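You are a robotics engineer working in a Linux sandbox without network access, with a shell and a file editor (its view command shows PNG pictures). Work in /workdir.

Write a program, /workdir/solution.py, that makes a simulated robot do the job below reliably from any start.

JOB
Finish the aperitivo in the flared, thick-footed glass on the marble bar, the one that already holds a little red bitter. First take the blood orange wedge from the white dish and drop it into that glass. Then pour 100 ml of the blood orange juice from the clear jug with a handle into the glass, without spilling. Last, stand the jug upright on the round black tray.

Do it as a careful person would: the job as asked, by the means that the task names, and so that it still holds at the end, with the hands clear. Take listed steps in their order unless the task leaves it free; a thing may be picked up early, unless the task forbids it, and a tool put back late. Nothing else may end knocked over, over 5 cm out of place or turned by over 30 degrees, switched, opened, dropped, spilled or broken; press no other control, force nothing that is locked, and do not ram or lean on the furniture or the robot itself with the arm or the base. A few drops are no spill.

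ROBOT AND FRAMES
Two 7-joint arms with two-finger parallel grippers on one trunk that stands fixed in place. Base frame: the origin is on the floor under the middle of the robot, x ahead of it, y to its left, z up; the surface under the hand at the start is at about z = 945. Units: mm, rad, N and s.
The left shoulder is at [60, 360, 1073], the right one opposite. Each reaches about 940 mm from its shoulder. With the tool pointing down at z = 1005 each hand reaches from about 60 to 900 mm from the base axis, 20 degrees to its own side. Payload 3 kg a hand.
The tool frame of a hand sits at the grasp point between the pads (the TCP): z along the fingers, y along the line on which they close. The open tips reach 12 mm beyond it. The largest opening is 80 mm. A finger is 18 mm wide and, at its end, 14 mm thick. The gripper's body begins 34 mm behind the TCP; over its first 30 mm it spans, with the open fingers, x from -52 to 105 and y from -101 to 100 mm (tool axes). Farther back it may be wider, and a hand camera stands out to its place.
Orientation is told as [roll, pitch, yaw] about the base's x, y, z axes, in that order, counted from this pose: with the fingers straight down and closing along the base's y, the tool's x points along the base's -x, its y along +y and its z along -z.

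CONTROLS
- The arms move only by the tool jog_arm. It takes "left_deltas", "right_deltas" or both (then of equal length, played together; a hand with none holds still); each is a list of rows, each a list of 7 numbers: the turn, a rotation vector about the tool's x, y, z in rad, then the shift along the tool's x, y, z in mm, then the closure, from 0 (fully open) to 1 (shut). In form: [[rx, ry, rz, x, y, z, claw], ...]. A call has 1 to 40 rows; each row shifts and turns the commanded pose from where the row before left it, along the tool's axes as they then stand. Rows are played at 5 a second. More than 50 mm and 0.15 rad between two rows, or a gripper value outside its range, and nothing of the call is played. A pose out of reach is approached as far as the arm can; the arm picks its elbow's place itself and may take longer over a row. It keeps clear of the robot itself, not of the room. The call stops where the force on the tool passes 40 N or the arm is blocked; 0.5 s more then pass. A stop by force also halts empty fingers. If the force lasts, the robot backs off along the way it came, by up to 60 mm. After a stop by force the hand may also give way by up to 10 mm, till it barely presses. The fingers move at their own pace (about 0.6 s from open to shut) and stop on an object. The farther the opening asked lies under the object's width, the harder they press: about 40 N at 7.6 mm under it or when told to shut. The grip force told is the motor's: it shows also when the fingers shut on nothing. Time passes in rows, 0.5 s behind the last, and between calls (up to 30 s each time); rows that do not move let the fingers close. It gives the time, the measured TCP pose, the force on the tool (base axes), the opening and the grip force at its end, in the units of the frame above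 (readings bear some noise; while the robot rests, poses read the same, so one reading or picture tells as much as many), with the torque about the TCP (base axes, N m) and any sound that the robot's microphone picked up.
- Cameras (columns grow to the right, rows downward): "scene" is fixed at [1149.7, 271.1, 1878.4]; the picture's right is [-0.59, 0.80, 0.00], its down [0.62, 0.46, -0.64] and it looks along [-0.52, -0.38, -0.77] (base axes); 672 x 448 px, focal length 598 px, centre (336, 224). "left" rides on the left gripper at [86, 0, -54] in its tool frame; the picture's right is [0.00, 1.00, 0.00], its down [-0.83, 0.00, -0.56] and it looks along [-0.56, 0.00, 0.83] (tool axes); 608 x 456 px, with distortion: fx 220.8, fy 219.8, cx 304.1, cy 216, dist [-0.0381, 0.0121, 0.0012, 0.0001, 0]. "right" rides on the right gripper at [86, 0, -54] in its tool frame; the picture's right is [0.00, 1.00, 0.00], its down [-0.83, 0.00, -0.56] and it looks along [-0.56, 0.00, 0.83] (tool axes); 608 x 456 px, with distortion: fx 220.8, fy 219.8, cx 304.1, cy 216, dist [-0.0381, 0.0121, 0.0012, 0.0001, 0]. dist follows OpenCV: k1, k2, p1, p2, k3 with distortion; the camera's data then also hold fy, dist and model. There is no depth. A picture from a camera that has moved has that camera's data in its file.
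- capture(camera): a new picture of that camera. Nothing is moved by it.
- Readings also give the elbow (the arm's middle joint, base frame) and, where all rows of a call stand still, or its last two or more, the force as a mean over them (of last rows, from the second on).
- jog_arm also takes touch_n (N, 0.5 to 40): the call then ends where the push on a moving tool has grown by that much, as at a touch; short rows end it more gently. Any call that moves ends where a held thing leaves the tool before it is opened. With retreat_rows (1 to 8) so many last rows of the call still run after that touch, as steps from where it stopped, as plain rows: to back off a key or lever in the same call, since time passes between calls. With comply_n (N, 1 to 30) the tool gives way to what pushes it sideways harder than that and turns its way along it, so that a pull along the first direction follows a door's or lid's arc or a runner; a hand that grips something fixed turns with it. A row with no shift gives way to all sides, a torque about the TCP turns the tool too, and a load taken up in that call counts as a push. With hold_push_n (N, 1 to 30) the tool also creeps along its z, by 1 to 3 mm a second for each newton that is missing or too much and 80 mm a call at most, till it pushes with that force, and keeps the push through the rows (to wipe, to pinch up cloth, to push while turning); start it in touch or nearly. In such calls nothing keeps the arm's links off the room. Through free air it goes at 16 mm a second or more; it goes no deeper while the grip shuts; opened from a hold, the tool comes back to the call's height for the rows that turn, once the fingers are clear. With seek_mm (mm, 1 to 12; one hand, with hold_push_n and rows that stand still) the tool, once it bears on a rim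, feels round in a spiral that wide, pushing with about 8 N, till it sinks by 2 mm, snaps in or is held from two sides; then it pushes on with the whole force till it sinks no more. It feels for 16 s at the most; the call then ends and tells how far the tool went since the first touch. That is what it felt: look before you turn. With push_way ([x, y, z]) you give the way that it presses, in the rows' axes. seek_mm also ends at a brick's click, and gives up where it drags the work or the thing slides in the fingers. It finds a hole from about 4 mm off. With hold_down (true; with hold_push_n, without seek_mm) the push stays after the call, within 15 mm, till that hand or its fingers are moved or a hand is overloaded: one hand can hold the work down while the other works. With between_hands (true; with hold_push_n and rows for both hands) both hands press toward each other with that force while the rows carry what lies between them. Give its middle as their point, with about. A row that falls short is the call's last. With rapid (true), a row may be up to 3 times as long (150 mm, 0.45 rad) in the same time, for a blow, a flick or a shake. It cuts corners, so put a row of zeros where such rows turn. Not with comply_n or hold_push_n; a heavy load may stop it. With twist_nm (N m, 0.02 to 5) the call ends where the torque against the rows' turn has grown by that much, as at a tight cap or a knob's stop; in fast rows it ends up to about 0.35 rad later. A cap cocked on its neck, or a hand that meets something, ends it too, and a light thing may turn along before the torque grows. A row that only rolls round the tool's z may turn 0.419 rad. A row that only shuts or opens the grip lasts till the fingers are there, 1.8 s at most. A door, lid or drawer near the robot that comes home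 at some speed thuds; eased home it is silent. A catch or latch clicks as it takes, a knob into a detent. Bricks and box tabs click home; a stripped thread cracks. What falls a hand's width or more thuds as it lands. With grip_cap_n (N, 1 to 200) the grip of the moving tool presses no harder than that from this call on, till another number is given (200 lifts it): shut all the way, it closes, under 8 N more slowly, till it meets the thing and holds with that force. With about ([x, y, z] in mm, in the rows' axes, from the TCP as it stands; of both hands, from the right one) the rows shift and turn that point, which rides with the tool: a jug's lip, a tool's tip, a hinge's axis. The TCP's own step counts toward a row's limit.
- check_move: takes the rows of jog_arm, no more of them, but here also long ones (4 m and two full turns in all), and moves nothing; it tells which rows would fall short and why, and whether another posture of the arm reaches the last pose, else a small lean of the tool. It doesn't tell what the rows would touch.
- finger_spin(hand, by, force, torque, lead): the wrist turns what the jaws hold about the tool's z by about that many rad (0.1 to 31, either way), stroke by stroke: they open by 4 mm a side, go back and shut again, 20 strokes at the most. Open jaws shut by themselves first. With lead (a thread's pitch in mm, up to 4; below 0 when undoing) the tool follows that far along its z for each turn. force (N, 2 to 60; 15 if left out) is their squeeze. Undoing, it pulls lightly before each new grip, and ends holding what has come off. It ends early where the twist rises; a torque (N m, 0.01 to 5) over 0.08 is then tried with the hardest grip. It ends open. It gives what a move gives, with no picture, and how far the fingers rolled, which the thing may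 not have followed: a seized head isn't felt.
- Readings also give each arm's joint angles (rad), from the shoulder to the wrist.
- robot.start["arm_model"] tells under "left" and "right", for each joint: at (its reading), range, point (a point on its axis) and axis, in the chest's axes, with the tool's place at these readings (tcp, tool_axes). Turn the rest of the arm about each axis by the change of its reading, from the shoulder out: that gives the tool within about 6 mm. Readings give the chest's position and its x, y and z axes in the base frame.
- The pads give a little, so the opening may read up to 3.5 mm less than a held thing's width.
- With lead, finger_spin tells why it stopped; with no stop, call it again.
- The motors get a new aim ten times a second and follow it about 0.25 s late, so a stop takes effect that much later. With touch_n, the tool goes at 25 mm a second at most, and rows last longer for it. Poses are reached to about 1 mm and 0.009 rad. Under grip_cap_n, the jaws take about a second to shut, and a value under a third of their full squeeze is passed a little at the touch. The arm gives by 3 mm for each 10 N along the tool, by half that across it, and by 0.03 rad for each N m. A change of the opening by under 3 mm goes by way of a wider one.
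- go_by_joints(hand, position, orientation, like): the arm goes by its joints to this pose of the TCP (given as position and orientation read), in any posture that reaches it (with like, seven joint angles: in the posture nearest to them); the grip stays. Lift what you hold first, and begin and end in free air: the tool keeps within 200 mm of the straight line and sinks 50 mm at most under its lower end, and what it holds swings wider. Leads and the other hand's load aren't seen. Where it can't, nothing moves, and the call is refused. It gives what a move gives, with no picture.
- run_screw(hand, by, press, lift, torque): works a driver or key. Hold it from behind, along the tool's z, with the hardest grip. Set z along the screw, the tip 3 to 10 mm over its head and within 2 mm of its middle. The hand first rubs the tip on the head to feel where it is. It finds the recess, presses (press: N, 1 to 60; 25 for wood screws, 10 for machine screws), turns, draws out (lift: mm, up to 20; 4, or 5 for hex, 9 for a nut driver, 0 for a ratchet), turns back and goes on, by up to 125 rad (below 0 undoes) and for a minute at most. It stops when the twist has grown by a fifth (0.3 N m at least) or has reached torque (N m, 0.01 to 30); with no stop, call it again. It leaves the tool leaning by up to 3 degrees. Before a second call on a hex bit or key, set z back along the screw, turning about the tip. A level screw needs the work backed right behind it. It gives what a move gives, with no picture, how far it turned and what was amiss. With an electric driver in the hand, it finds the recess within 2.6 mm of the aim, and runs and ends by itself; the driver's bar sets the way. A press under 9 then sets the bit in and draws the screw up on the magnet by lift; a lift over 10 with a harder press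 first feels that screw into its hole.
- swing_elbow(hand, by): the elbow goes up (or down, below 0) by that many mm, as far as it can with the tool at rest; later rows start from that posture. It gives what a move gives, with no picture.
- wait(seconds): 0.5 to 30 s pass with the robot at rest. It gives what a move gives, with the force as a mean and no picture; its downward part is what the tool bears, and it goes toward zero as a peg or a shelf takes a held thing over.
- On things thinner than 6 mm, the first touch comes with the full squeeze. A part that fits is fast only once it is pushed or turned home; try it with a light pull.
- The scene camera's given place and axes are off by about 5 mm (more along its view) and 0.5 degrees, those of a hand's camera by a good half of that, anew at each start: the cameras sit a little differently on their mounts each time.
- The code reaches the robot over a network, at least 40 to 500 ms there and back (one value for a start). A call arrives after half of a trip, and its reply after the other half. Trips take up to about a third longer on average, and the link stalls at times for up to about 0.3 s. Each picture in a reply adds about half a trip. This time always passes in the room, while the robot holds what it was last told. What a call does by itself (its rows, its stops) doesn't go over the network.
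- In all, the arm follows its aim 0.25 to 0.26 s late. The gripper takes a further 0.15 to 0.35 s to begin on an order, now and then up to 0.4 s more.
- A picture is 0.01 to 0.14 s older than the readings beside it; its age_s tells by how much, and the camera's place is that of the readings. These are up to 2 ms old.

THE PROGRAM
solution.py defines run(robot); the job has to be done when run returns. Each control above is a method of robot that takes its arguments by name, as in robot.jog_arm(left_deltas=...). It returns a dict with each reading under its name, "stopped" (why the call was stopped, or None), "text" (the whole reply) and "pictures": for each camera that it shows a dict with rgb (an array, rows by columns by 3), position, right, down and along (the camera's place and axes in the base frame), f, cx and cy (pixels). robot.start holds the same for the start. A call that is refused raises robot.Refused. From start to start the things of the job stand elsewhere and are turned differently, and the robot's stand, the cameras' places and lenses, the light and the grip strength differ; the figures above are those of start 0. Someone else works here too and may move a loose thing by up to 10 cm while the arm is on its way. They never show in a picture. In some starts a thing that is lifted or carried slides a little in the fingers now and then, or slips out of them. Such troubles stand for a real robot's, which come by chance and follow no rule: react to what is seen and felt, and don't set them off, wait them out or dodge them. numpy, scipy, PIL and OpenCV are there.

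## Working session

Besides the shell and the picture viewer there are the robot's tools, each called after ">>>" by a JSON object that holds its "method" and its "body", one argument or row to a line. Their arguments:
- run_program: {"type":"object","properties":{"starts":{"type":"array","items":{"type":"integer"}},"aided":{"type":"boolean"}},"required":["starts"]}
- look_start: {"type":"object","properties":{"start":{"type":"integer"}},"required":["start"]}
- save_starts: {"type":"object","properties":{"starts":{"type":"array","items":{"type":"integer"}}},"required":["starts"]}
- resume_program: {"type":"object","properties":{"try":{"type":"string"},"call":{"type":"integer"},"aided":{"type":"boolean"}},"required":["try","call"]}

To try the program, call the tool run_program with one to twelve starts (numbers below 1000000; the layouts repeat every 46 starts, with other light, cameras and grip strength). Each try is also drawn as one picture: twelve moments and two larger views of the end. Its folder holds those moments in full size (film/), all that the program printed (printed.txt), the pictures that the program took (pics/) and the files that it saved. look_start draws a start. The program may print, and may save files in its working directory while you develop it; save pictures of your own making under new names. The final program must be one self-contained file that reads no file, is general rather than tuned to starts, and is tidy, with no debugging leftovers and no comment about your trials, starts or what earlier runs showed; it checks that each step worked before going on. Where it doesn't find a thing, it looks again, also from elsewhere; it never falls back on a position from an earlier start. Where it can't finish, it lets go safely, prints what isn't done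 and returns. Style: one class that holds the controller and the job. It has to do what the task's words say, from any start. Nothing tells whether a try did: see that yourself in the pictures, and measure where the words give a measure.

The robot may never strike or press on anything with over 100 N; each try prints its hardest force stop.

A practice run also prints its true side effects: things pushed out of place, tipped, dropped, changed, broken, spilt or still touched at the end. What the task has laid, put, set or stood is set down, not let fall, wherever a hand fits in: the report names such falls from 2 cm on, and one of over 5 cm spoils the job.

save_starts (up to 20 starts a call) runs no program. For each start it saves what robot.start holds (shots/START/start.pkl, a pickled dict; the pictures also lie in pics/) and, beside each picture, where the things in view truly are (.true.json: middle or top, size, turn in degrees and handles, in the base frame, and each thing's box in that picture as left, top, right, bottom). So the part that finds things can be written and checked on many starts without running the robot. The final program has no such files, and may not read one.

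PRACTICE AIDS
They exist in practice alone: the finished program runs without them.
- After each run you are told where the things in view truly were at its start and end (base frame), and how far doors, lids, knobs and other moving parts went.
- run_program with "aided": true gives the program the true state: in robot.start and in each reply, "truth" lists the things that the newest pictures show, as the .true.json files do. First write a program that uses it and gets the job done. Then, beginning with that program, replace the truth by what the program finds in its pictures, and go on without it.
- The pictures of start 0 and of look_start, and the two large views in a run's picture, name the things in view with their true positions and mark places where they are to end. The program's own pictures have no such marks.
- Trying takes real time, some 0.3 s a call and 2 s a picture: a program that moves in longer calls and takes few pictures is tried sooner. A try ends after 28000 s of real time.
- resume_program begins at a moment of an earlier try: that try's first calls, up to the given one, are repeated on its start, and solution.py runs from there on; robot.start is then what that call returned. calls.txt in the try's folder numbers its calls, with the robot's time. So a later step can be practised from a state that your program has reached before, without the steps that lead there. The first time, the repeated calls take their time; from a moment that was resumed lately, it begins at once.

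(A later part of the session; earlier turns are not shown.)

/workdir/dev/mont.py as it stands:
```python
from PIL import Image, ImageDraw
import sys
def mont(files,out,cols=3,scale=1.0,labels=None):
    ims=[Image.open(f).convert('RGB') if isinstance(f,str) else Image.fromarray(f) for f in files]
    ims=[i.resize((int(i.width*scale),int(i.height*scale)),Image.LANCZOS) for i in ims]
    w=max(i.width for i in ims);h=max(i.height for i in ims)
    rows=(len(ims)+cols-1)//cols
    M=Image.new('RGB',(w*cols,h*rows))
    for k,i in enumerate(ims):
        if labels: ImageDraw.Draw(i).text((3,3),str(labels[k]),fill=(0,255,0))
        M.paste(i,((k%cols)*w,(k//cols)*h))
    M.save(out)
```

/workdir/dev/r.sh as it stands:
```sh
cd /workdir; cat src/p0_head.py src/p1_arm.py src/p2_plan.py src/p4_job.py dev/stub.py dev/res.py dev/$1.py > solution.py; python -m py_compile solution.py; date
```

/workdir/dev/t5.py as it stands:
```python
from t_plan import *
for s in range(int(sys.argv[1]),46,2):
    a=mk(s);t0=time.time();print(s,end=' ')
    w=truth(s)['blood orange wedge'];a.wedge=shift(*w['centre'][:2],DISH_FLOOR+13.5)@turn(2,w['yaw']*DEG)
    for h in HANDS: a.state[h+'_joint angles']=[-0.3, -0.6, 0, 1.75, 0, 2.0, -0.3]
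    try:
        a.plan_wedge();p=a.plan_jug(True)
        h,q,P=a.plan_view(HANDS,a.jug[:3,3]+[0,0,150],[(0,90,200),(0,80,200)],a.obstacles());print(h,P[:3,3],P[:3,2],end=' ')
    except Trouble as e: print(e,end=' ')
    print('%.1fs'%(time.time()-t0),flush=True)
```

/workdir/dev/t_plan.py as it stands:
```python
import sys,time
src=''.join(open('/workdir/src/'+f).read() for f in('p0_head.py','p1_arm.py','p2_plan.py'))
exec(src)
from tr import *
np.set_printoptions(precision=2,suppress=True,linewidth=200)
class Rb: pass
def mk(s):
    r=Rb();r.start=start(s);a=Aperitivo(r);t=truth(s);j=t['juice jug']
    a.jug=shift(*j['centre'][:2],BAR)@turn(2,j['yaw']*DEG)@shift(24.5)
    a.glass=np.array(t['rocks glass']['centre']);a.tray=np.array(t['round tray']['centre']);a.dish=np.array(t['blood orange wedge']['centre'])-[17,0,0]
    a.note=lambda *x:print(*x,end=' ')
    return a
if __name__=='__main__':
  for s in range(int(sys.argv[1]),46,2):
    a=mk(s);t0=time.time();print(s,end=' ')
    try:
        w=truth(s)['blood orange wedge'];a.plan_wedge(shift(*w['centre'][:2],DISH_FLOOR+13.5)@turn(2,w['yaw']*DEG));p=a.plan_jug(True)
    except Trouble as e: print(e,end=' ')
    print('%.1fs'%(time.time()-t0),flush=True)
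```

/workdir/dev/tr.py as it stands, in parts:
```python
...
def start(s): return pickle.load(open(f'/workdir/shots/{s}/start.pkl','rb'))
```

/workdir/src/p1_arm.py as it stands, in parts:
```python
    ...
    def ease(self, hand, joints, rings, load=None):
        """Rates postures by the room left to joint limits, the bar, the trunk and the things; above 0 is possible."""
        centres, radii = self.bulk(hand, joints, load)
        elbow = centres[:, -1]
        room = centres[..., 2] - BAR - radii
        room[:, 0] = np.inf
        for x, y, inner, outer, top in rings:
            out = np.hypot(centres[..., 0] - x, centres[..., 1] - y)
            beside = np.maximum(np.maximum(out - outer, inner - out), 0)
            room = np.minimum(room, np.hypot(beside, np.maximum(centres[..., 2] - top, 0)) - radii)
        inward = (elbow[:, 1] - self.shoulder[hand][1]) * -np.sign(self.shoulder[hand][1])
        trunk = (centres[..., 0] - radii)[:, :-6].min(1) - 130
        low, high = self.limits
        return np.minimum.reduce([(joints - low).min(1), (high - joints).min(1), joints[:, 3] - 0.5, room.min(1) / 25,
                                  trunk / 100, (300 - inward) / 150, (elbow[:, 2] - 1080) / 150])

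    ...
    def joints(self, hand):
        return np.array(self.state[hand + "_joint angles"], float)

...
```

View /workdir/dev/a.png

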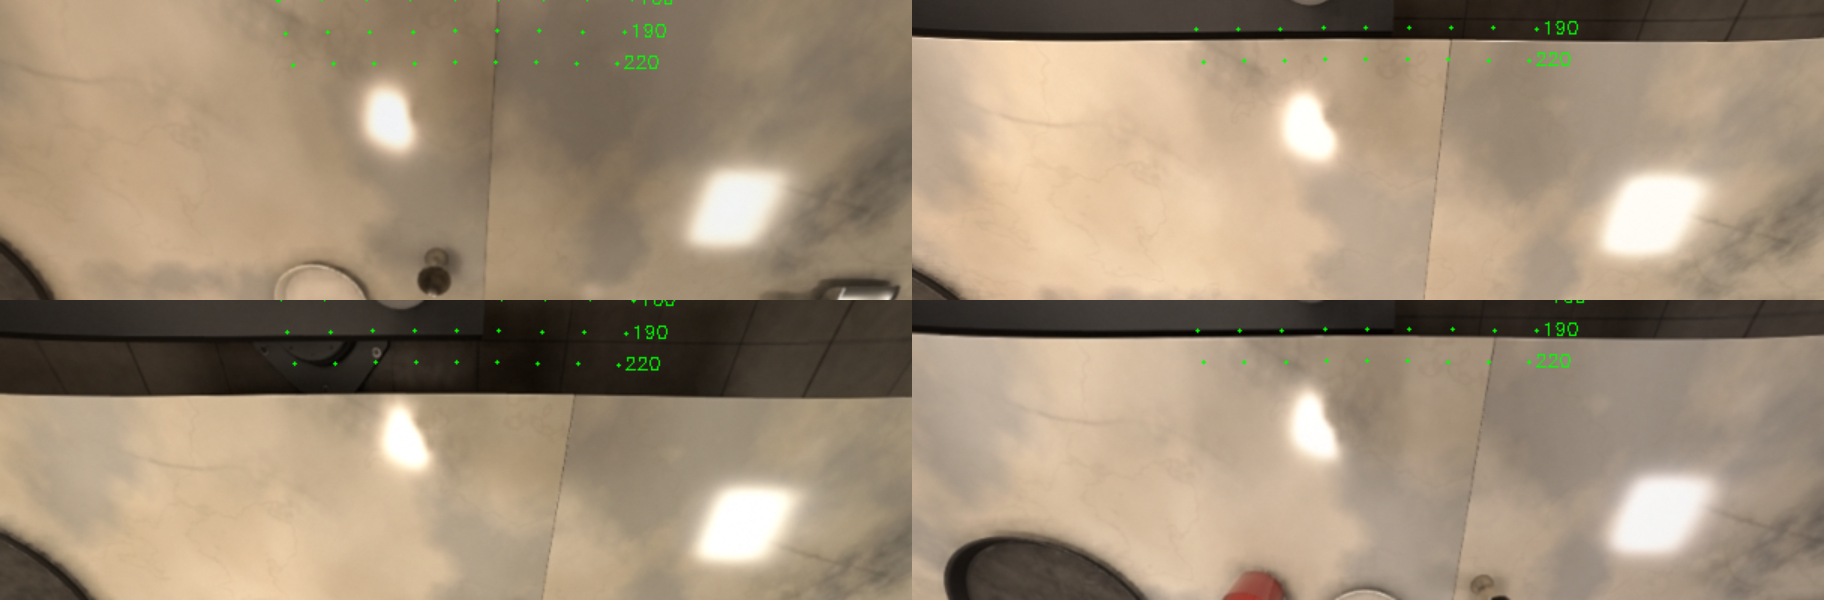

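```bash
cd /workdir/src; python - <<'E'
s=open('p1_arm.py').read()
s=s.replace("""        return np.minimum.reduce([(joints - low).min(1), (high - joints).min(1), joints[:, 3] - 0.5, room.min(1) / 25,
                                  trunk / 100, (300 - inward) / 150, (elbow[:, 2] - 1080) / 150])""","""        # Turned far inward, the first link bulges toward the bar's edge.
        column = 2 * (1.3 - joints[:, 0])
        return np.minimum.reduce([(joints - low).min(1), (high - joints).min(1), joints[:, 3] - 0.5, room.min(1) / 25,
                                  column, trunk / 100, (300 - inward) / 150, (elbow[:, 2] - 1080) / 150])""")
open('p1_arm.py','w').write(s)
E
cd ../dev; (python t5.py 0 > o0.txt &  python t5.py 1 > o1.txt; wait); cat o0.txt o1.txt | sort -n | sed 's/np.float64(\(0...\)[0-9]*)/\1/; s/\[.*\]//' | cut -c1-170
cat > mq.py <<'E'
"python mq.py glob cols scale [nth] [crop]"
import pickle,glob,sys,re,numpy as np
from mont import mont
ims=[];labs=[]
nth=int(sys.argv[5]) if len(sys.argv)>5 else 0
for d in sorted(glob.glob('/workdir/runs/'+sys.argv[1]),key=lambda d:(d[:17],int(re.findall(r'start(\d+)',d)[0]))):
    fs=sorted(glob.glob(d+'/c'+sys.argv[2]+'.pkl'))
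    if len(fs)>nth and len(fs)>=-nth:
        f=fs[nth];im=pickle.load(open(f,'rb'))['pic']['rgb']
        if len(sys.argv)>6: x0,y0,x1,y1=map(int,sys.argv[6].split(','));im=im[y0:y1,x0:x1]
        ims.append(im);labs.append(f[14:-4])
mont(ims,'a.png',int(sys.argv[3]),float(sys.argv[4]),labs)
E
python mq.py '019*' '08*jug' 4 1.8 0 174,86,434,346
```

```text
0 wedge plan 0.45 left plan 0.52 ('right', 1) None right  3.4s
1 wedge plan 0.45 left plan 0.38 ('right', -1) None right  2.2s
2 wedge plan 0.21 left plan 0.39 ('left', 1) (0.51, 'right') right  4.6s
3 wedge plan 0.43 left plan 0.5 ('right', 1) (0.71, 'right') right  2.1s
4 wedge plan 0.49 left plan 0.58 ('left', 1) (0.85, 'left') right  9.0s
5 wedge plan 0.45 left plan 0.36 ('left', 1) None right  1.3s
6 wedge plan 0.45 left plan 0.45 ('right', -1) None right  1.7s
7 wedge plan 0.55 left plan 0.5 ('right', 1) (0.50, 'right') right  2.1s
8 wedge plan 0.47 left plan 0.37 ('right', 1) (0.66, 'right') right  4.5s
9 wedge plan 0.45 left plan 0.59 ('left', -1) (0.70, 'left') right  10.0s
10 wedge plan 0.45 left plan 0.48 ('left', 1) None right  3.8s
11 wedge plan 0.54 left plan 0.41 ('left', 1) (0.62, 'left') right  8.1s
12 wedge plan 0.45 left plan 0.42 ('right', -1) None right  1.3s
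13 wedge plan 0.45 left plan 0.33 ('left', 1) (0.89, 'right') left  3.8s
14 wedge plan 0.45 left plan 0.43 ('left', 1) (0.92, 'right') right  2.0s
15 wedge plan 0.42 left plan 0.45 ('right', 1) (0.55, 'left') right  3.7s
16 wedge plan 0.2 left plan 0.49 ('right', 1) (0.61, 'right') right  5.0s
17 wedge plan 0.45 left plan 0.54 ('left', 1) (0.88, 'right') right  5.3s
18 wedge plan 0.45 left plan 0.35 ('right', -1) None left  1.6s
19 wedge plan 0.41 left plan 0.46 ('left', 1) (0.76, 'left') right  6.6s
20 wedge plan 0.49 left plan 0.5 ('right', 1) (0.79, 'left') right  2.0s
21 wedge plan 0.43 left plan 0.43 ('left', 1) (0.74, 'left') right  8.6s
22 wedge plan 0.4 left plan 0.41 ('right', 1) None right  2.2s
23 wedge plan 0.45 left plan 0.43 ('right', 1) None right  3.4s
24 wedge plan 0.18 left plan 0.36 ('right', -1) None right  4.0s
25 wedge plan 0.45 left plan 0.38 ('right', 1) (0.79, 'right') right  1.6s
26 wedge plan 0.45 left plan 0.43 ('right', -1) (0.91, 'right') right  2.2s
27 wedge plan 0.45 left plan 0.62 ('right', 1) (0.89, 'right') right  2.6s
28 wedge plan 0.45 left plan 0.51 ('left', -1) None right  3.9s
29 wedge plan 0.45 left plan 0.46 ('right', 1) (0.55, 'right') right  1.6s
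30 wedge plan 0.45 left plan 0.48 ('right', 1) (0.53, 'left') right  2.4s
31 wedge plan 0.45 left plan 0.52 ('left', 1) None right  1.5s
32 wedge plan 0.36 left plan 0.38 ('right', 1) (0.52, 'right') right  3.7s
33 wedge plan 0.45 left plan 0.63 ('left', 1) None right  3.2s
34 wedge plan 0.45 left plan 0.4 ('right', 1) (0.85, 'right') right  5.2s
35 wedge plan 0.45 left plan 0.4 ('left', -1) None right  2.2s
36 wedge plan 0.31 left plan 0.39 ('left', 1) (0.60, 'right') right  9.8s
37 wedge plan 0.55 left plan 0.45 ('right', 1) (0.88, 'right') right  3.1s
38 wedge plan 0.45 left plan 0.46 ('right', 1) (0.89, 'right') right  3.5s
39 wedge plan 0.31 left plan 0.38 ('left', 1) (0.88, 'right') right  5.2s
40 wedge plan 0.43 left plan 0.36 ('right', -1) None left  1.0s
41 wedge plan 0.43 left plan 0.48 ('right', 1) (0.91, 'right') right  2.8s
42 wedge plan 0.45 left plan 0.68 ('right', 1) None right  3.0s
43 wedge plan 0.45 left plan 0.38 ('right', 1) (0.88, 'right') right  3.4s
44 wedge plan 0.45 left plan 0.38 ('right', -1) None right  1.1s
45 wedge plan 0.45 left plan 0.53 ('left', 1) (0.90, 'right') right  7.9s
```

View /workdir/dev/a.png

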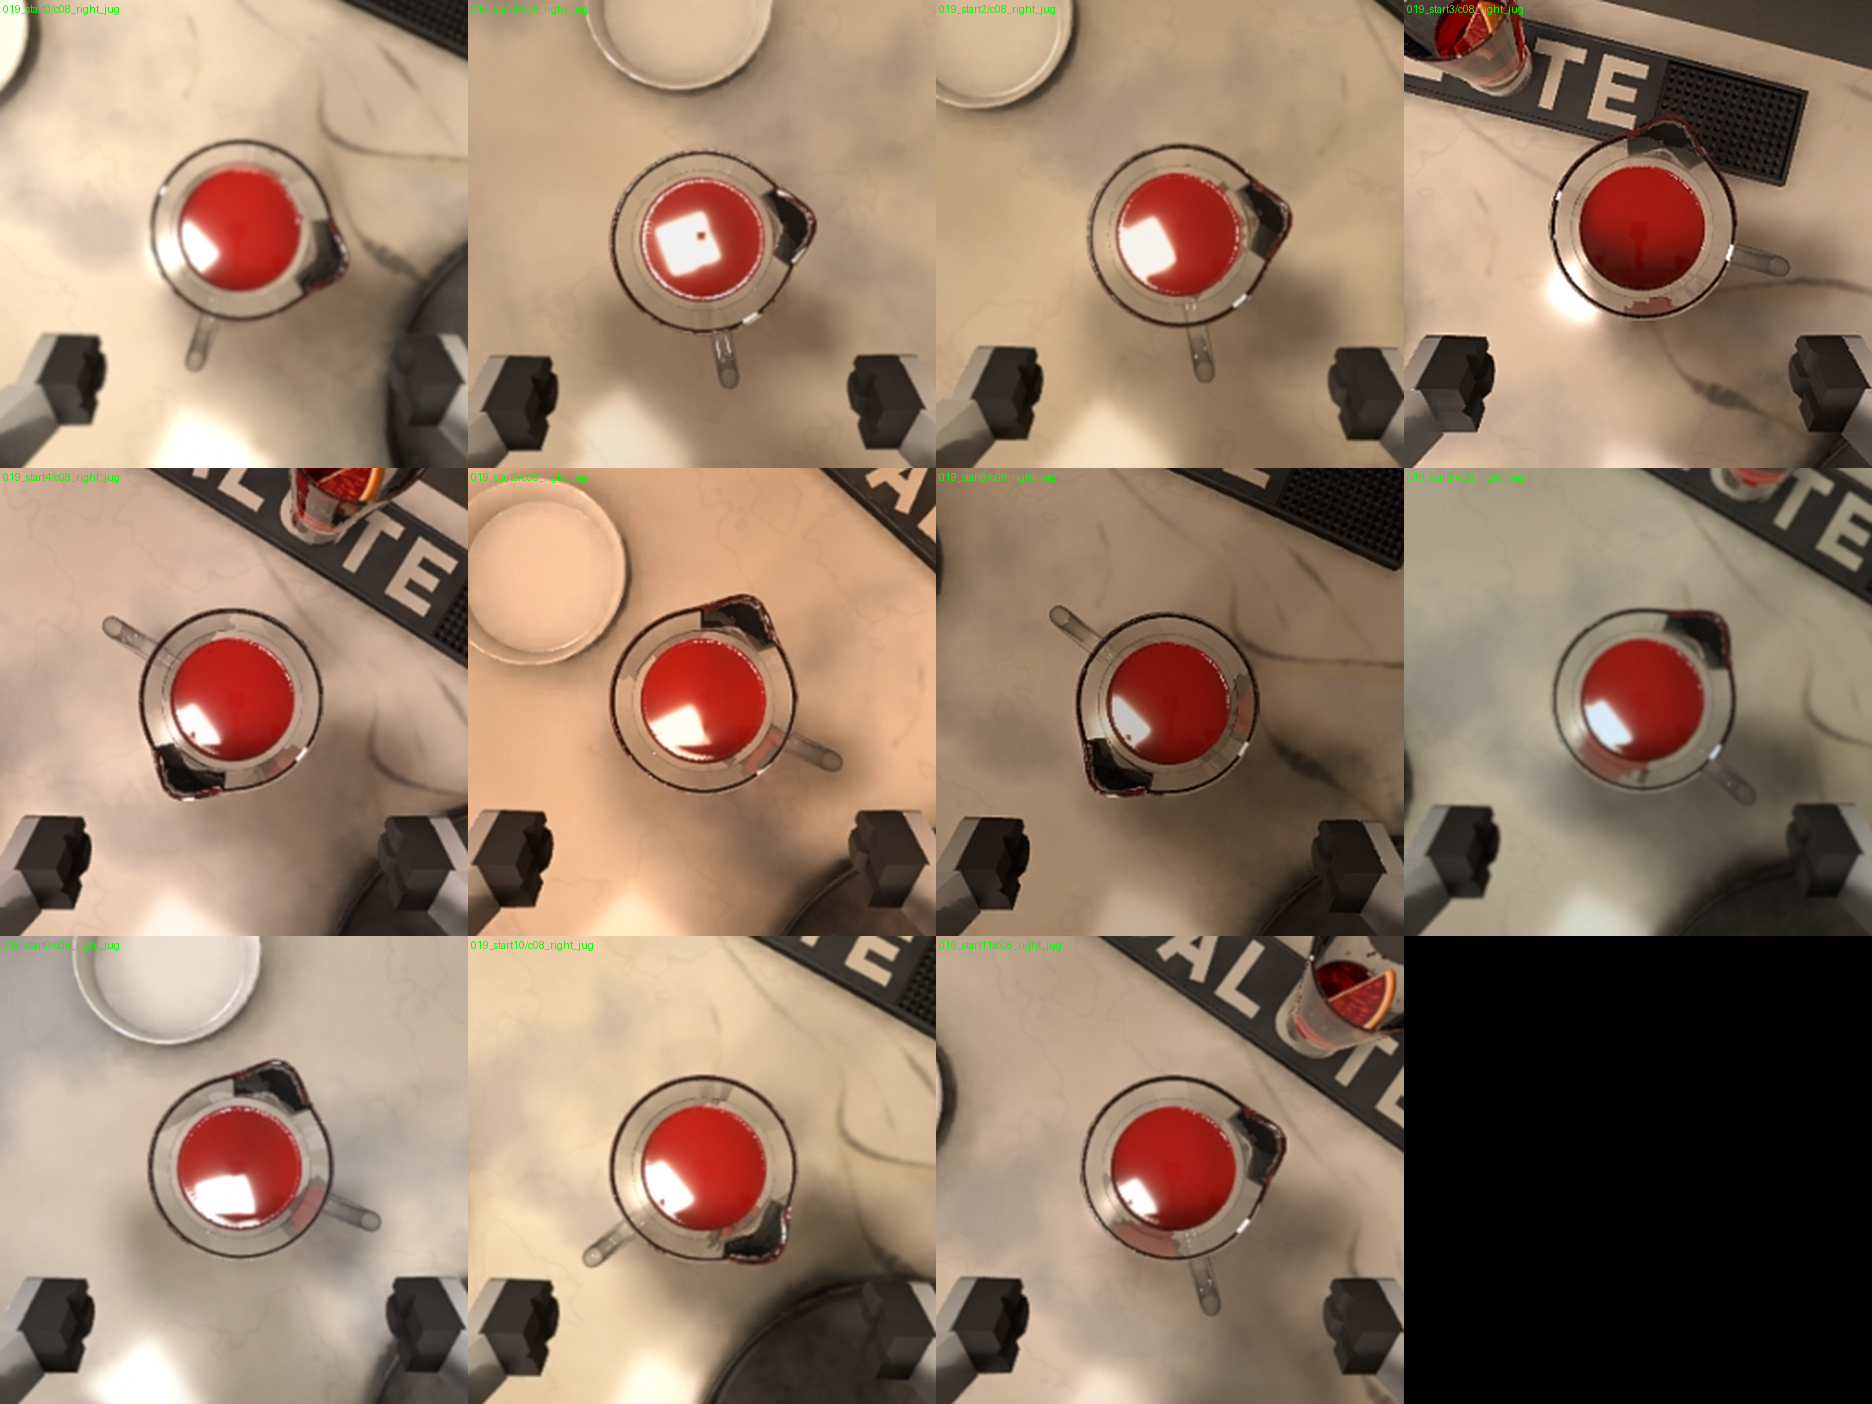

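```bash
cd /workdir/dev; python mq.py '019*' '*glass' 4 1.3 -1 124,30,484,350; cp a.png b.png; python mq.py '019*' '*glass' 4 1.3 -2 124,30,484,350
```

```text
(no output)
```

View /workdir/dev/a.png

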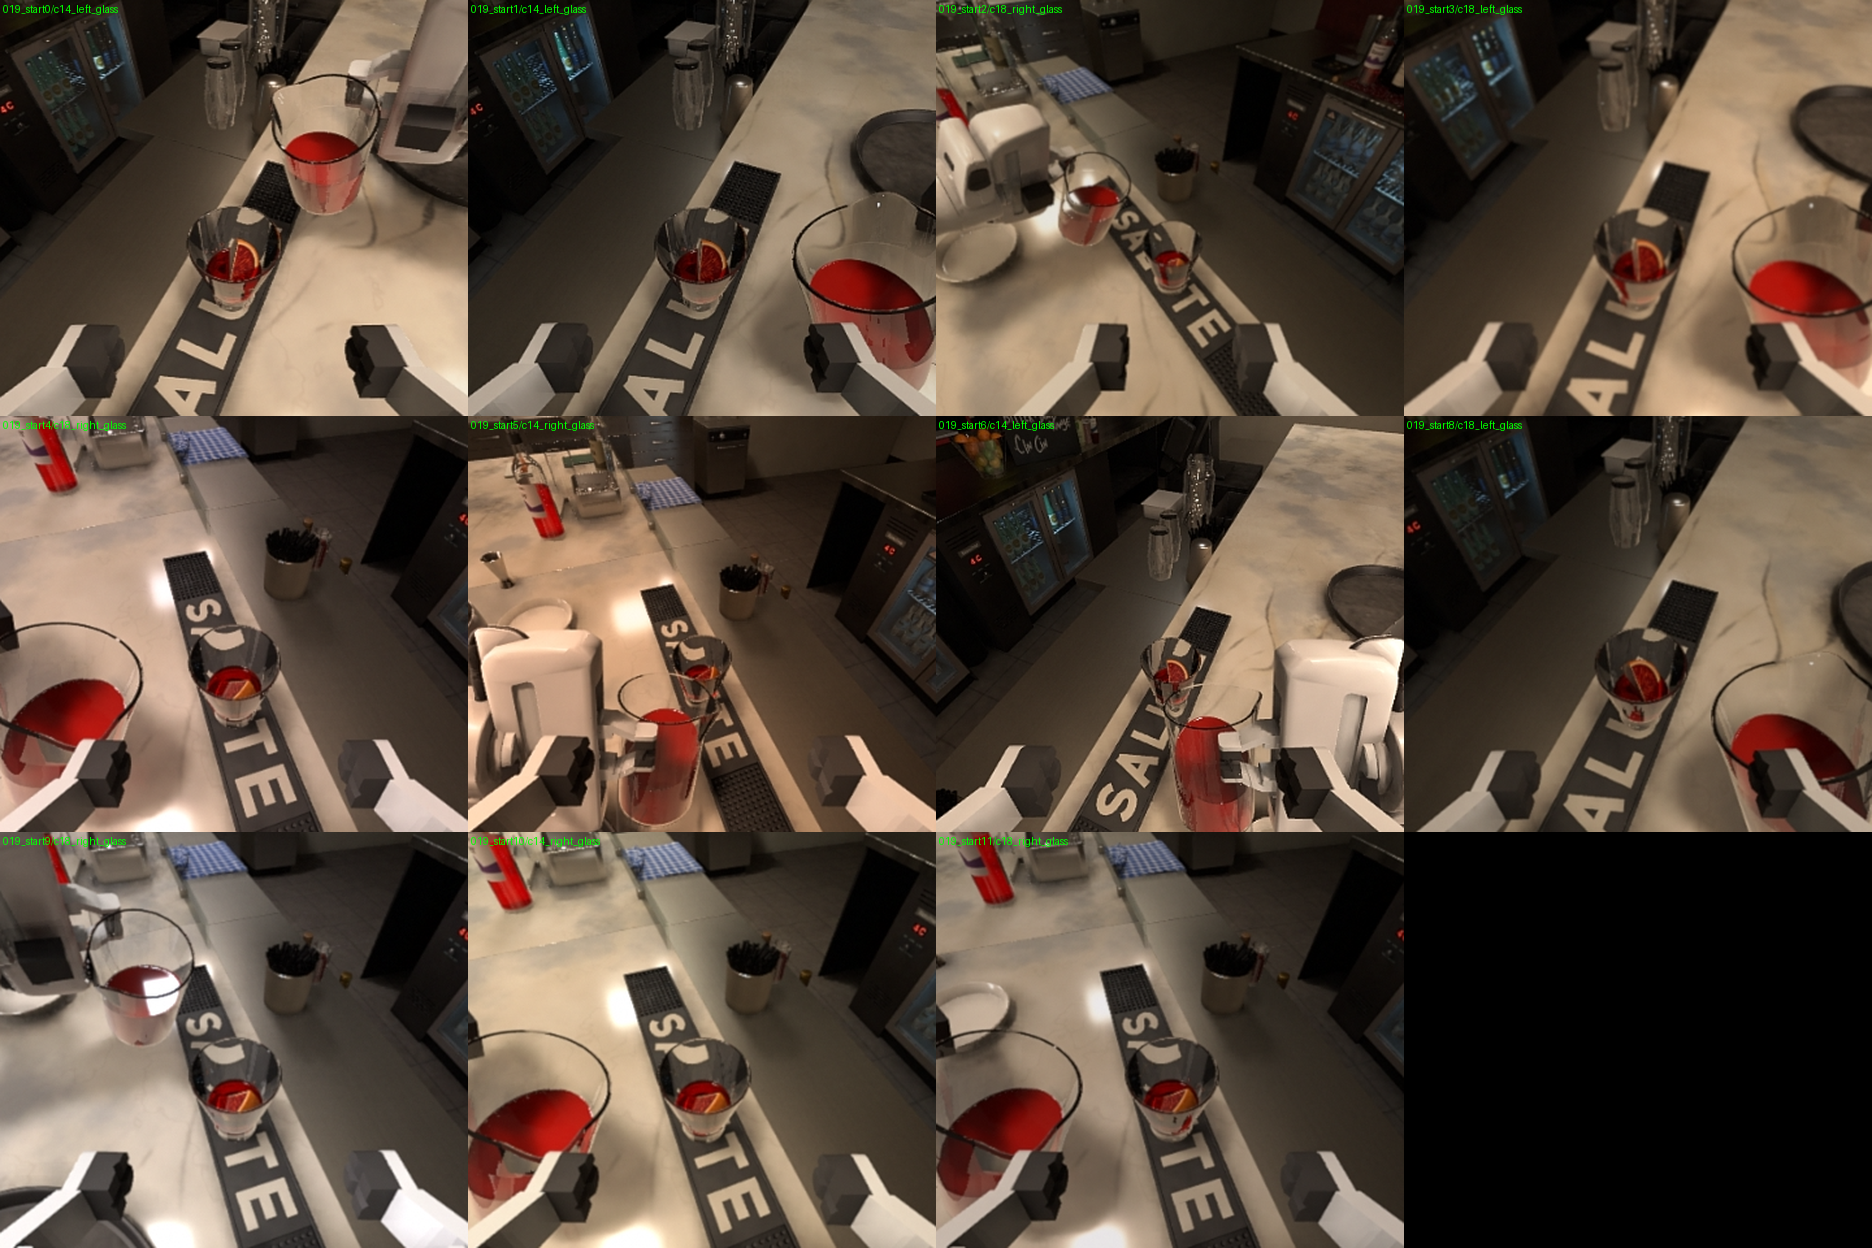

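View /workdir/dev/b.png

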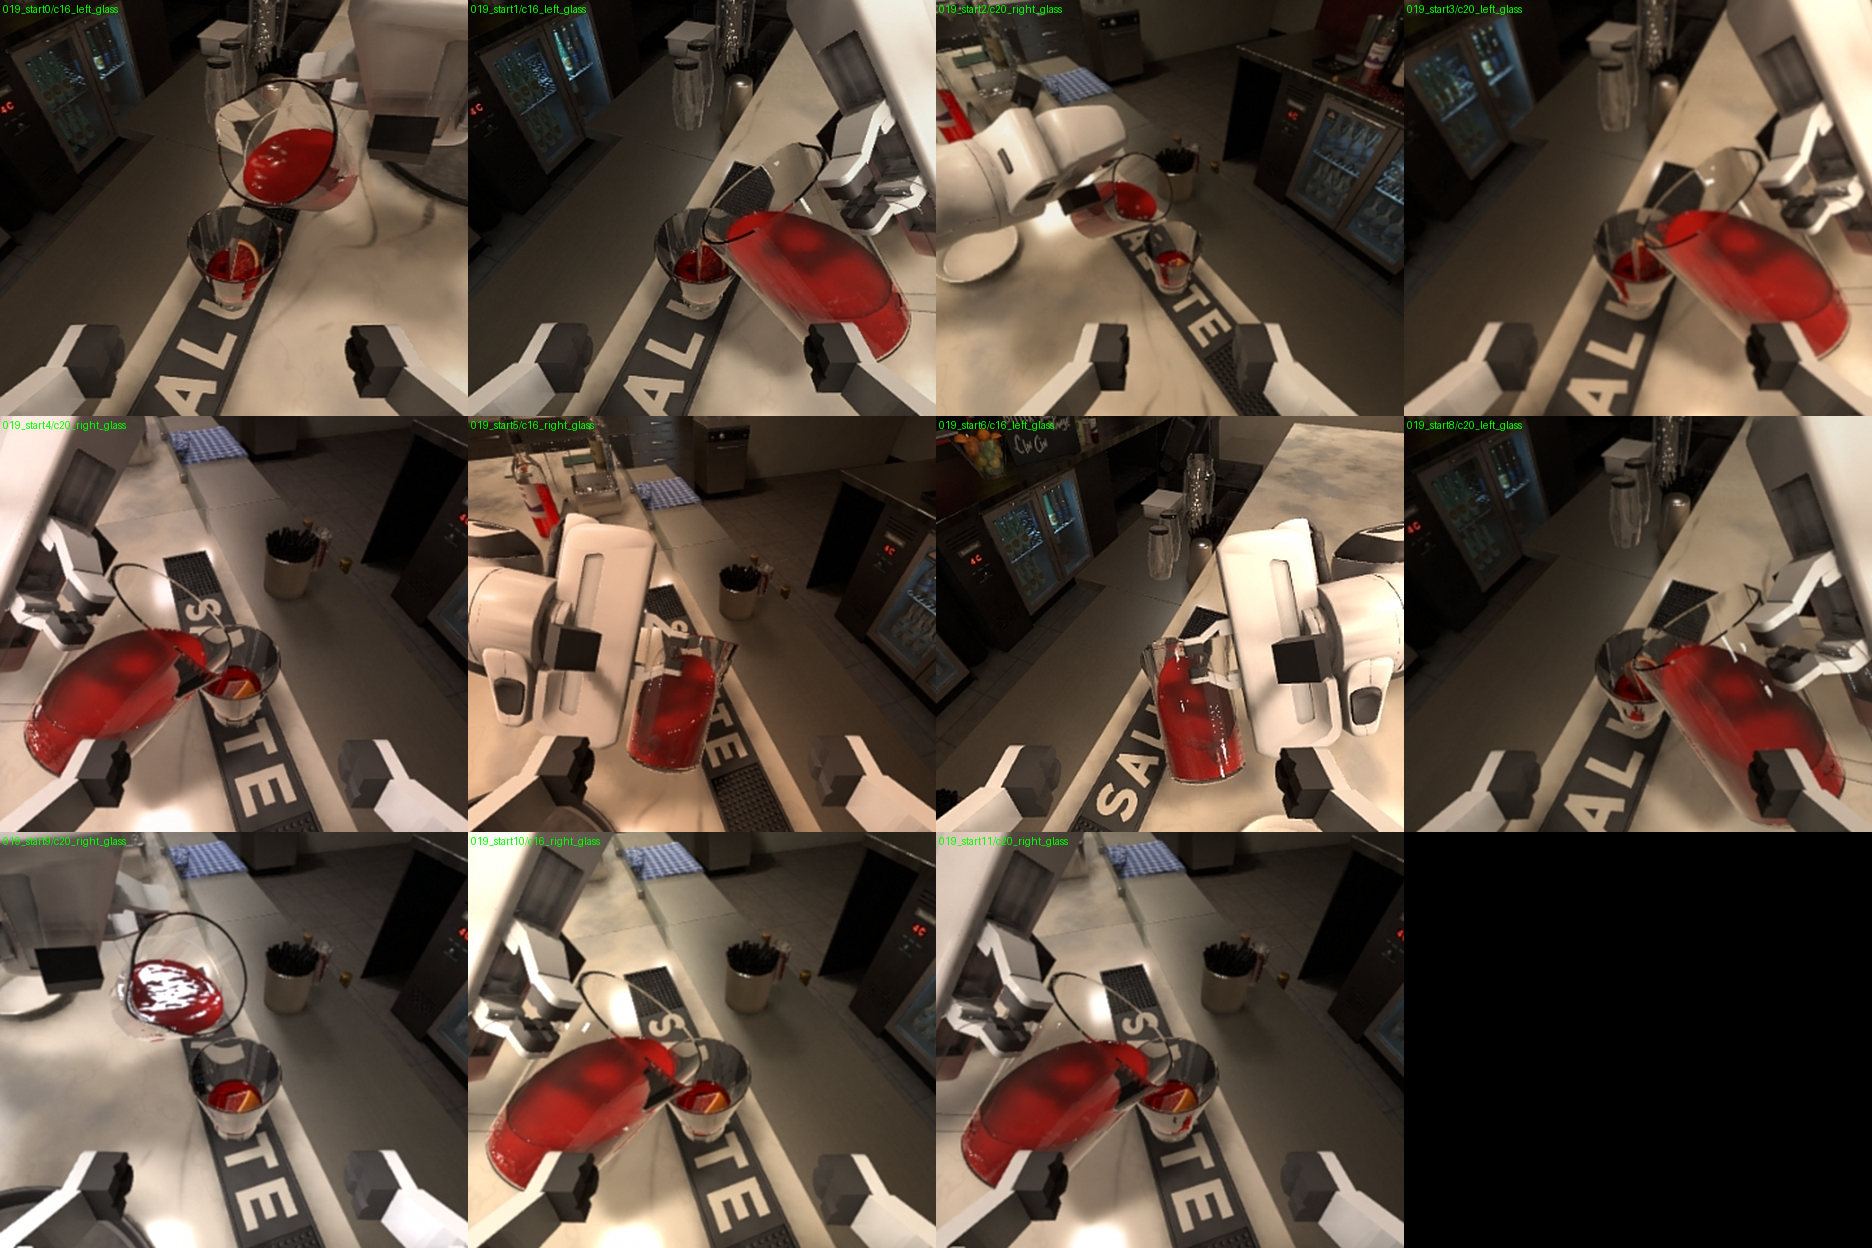

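```bash
cd /workdir/dev; python - <<'E'
import pickle,glob,numpy as np
from mont import mont
ims=[];labs=[]
for s in (6,8,4):
    fs=sorted(glob.glob(f'../runs/019_start{s}/c*.pkl'))
    k=[i for i,f in enumerate(fs) if f.endswith('_in.pkl')][0]
    sel=[fs[k-2],fs[k-1],fs[k+1],[f for f in fs if 'carry' in f][0]]
    for f in sel: ims.append(pickle.load(open(f,'rb'))['pic']['rgb']);labs.append(f[8:])
mont(ims,'a.png',4,0.8,labs)
E
```

```text
(no output)
```

View /workdir/dev/a.png

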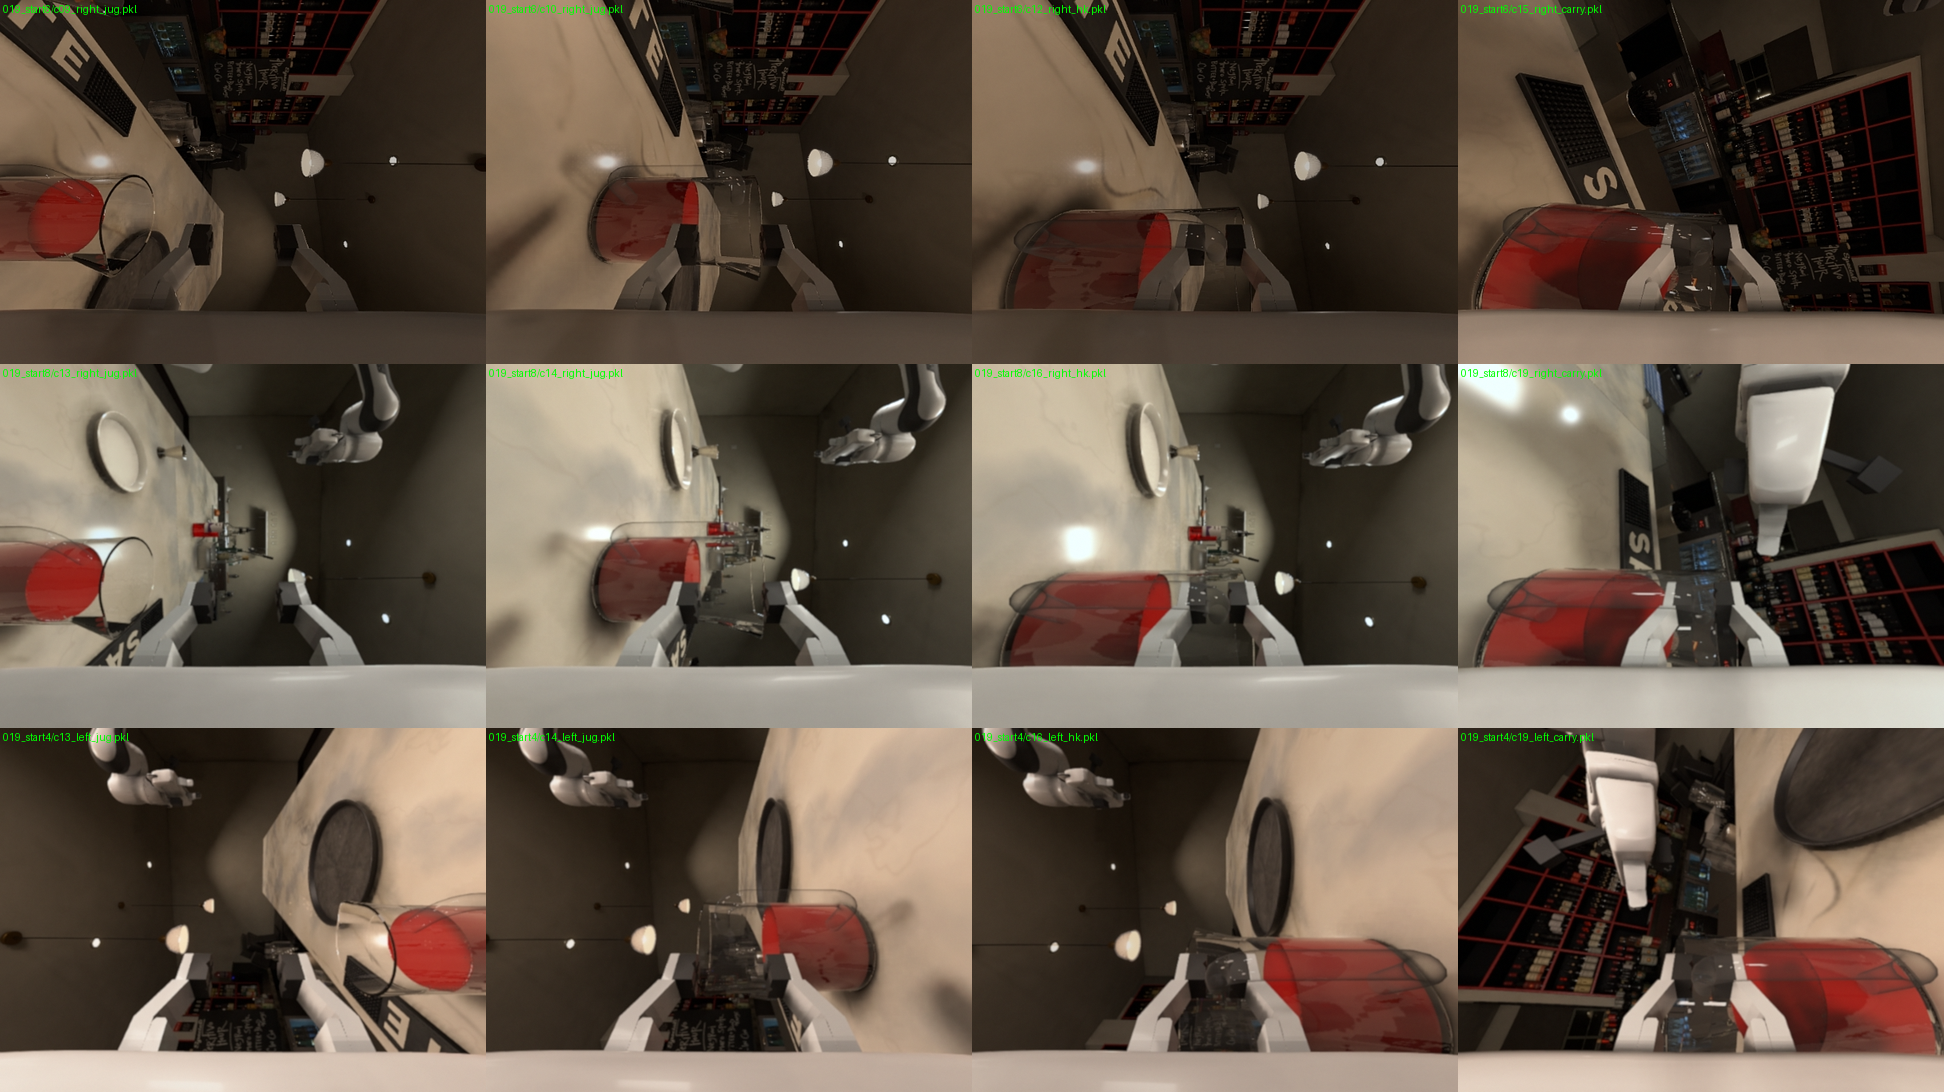

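```bash
cd /workdir/dev; python - <<'E'
import pickle,glob,numpy as np
from mont import mont
ims=[];labs=[]
for s in (2,4,8,11):
    fs=sorted(glob.glob(f'../runs/019_start{s}/c*.pkl'))
    for f in [fs[4],fs[5],fs[6],fs[8],fs[9]]: ims.append(pickle.load(open(f,'rb'))['pic']['rgb'][40:400,124:484]);labs.append(f[8:])
mont(ims,'a.png',5,1.05,labs)
E
```

```text
(no output)
```

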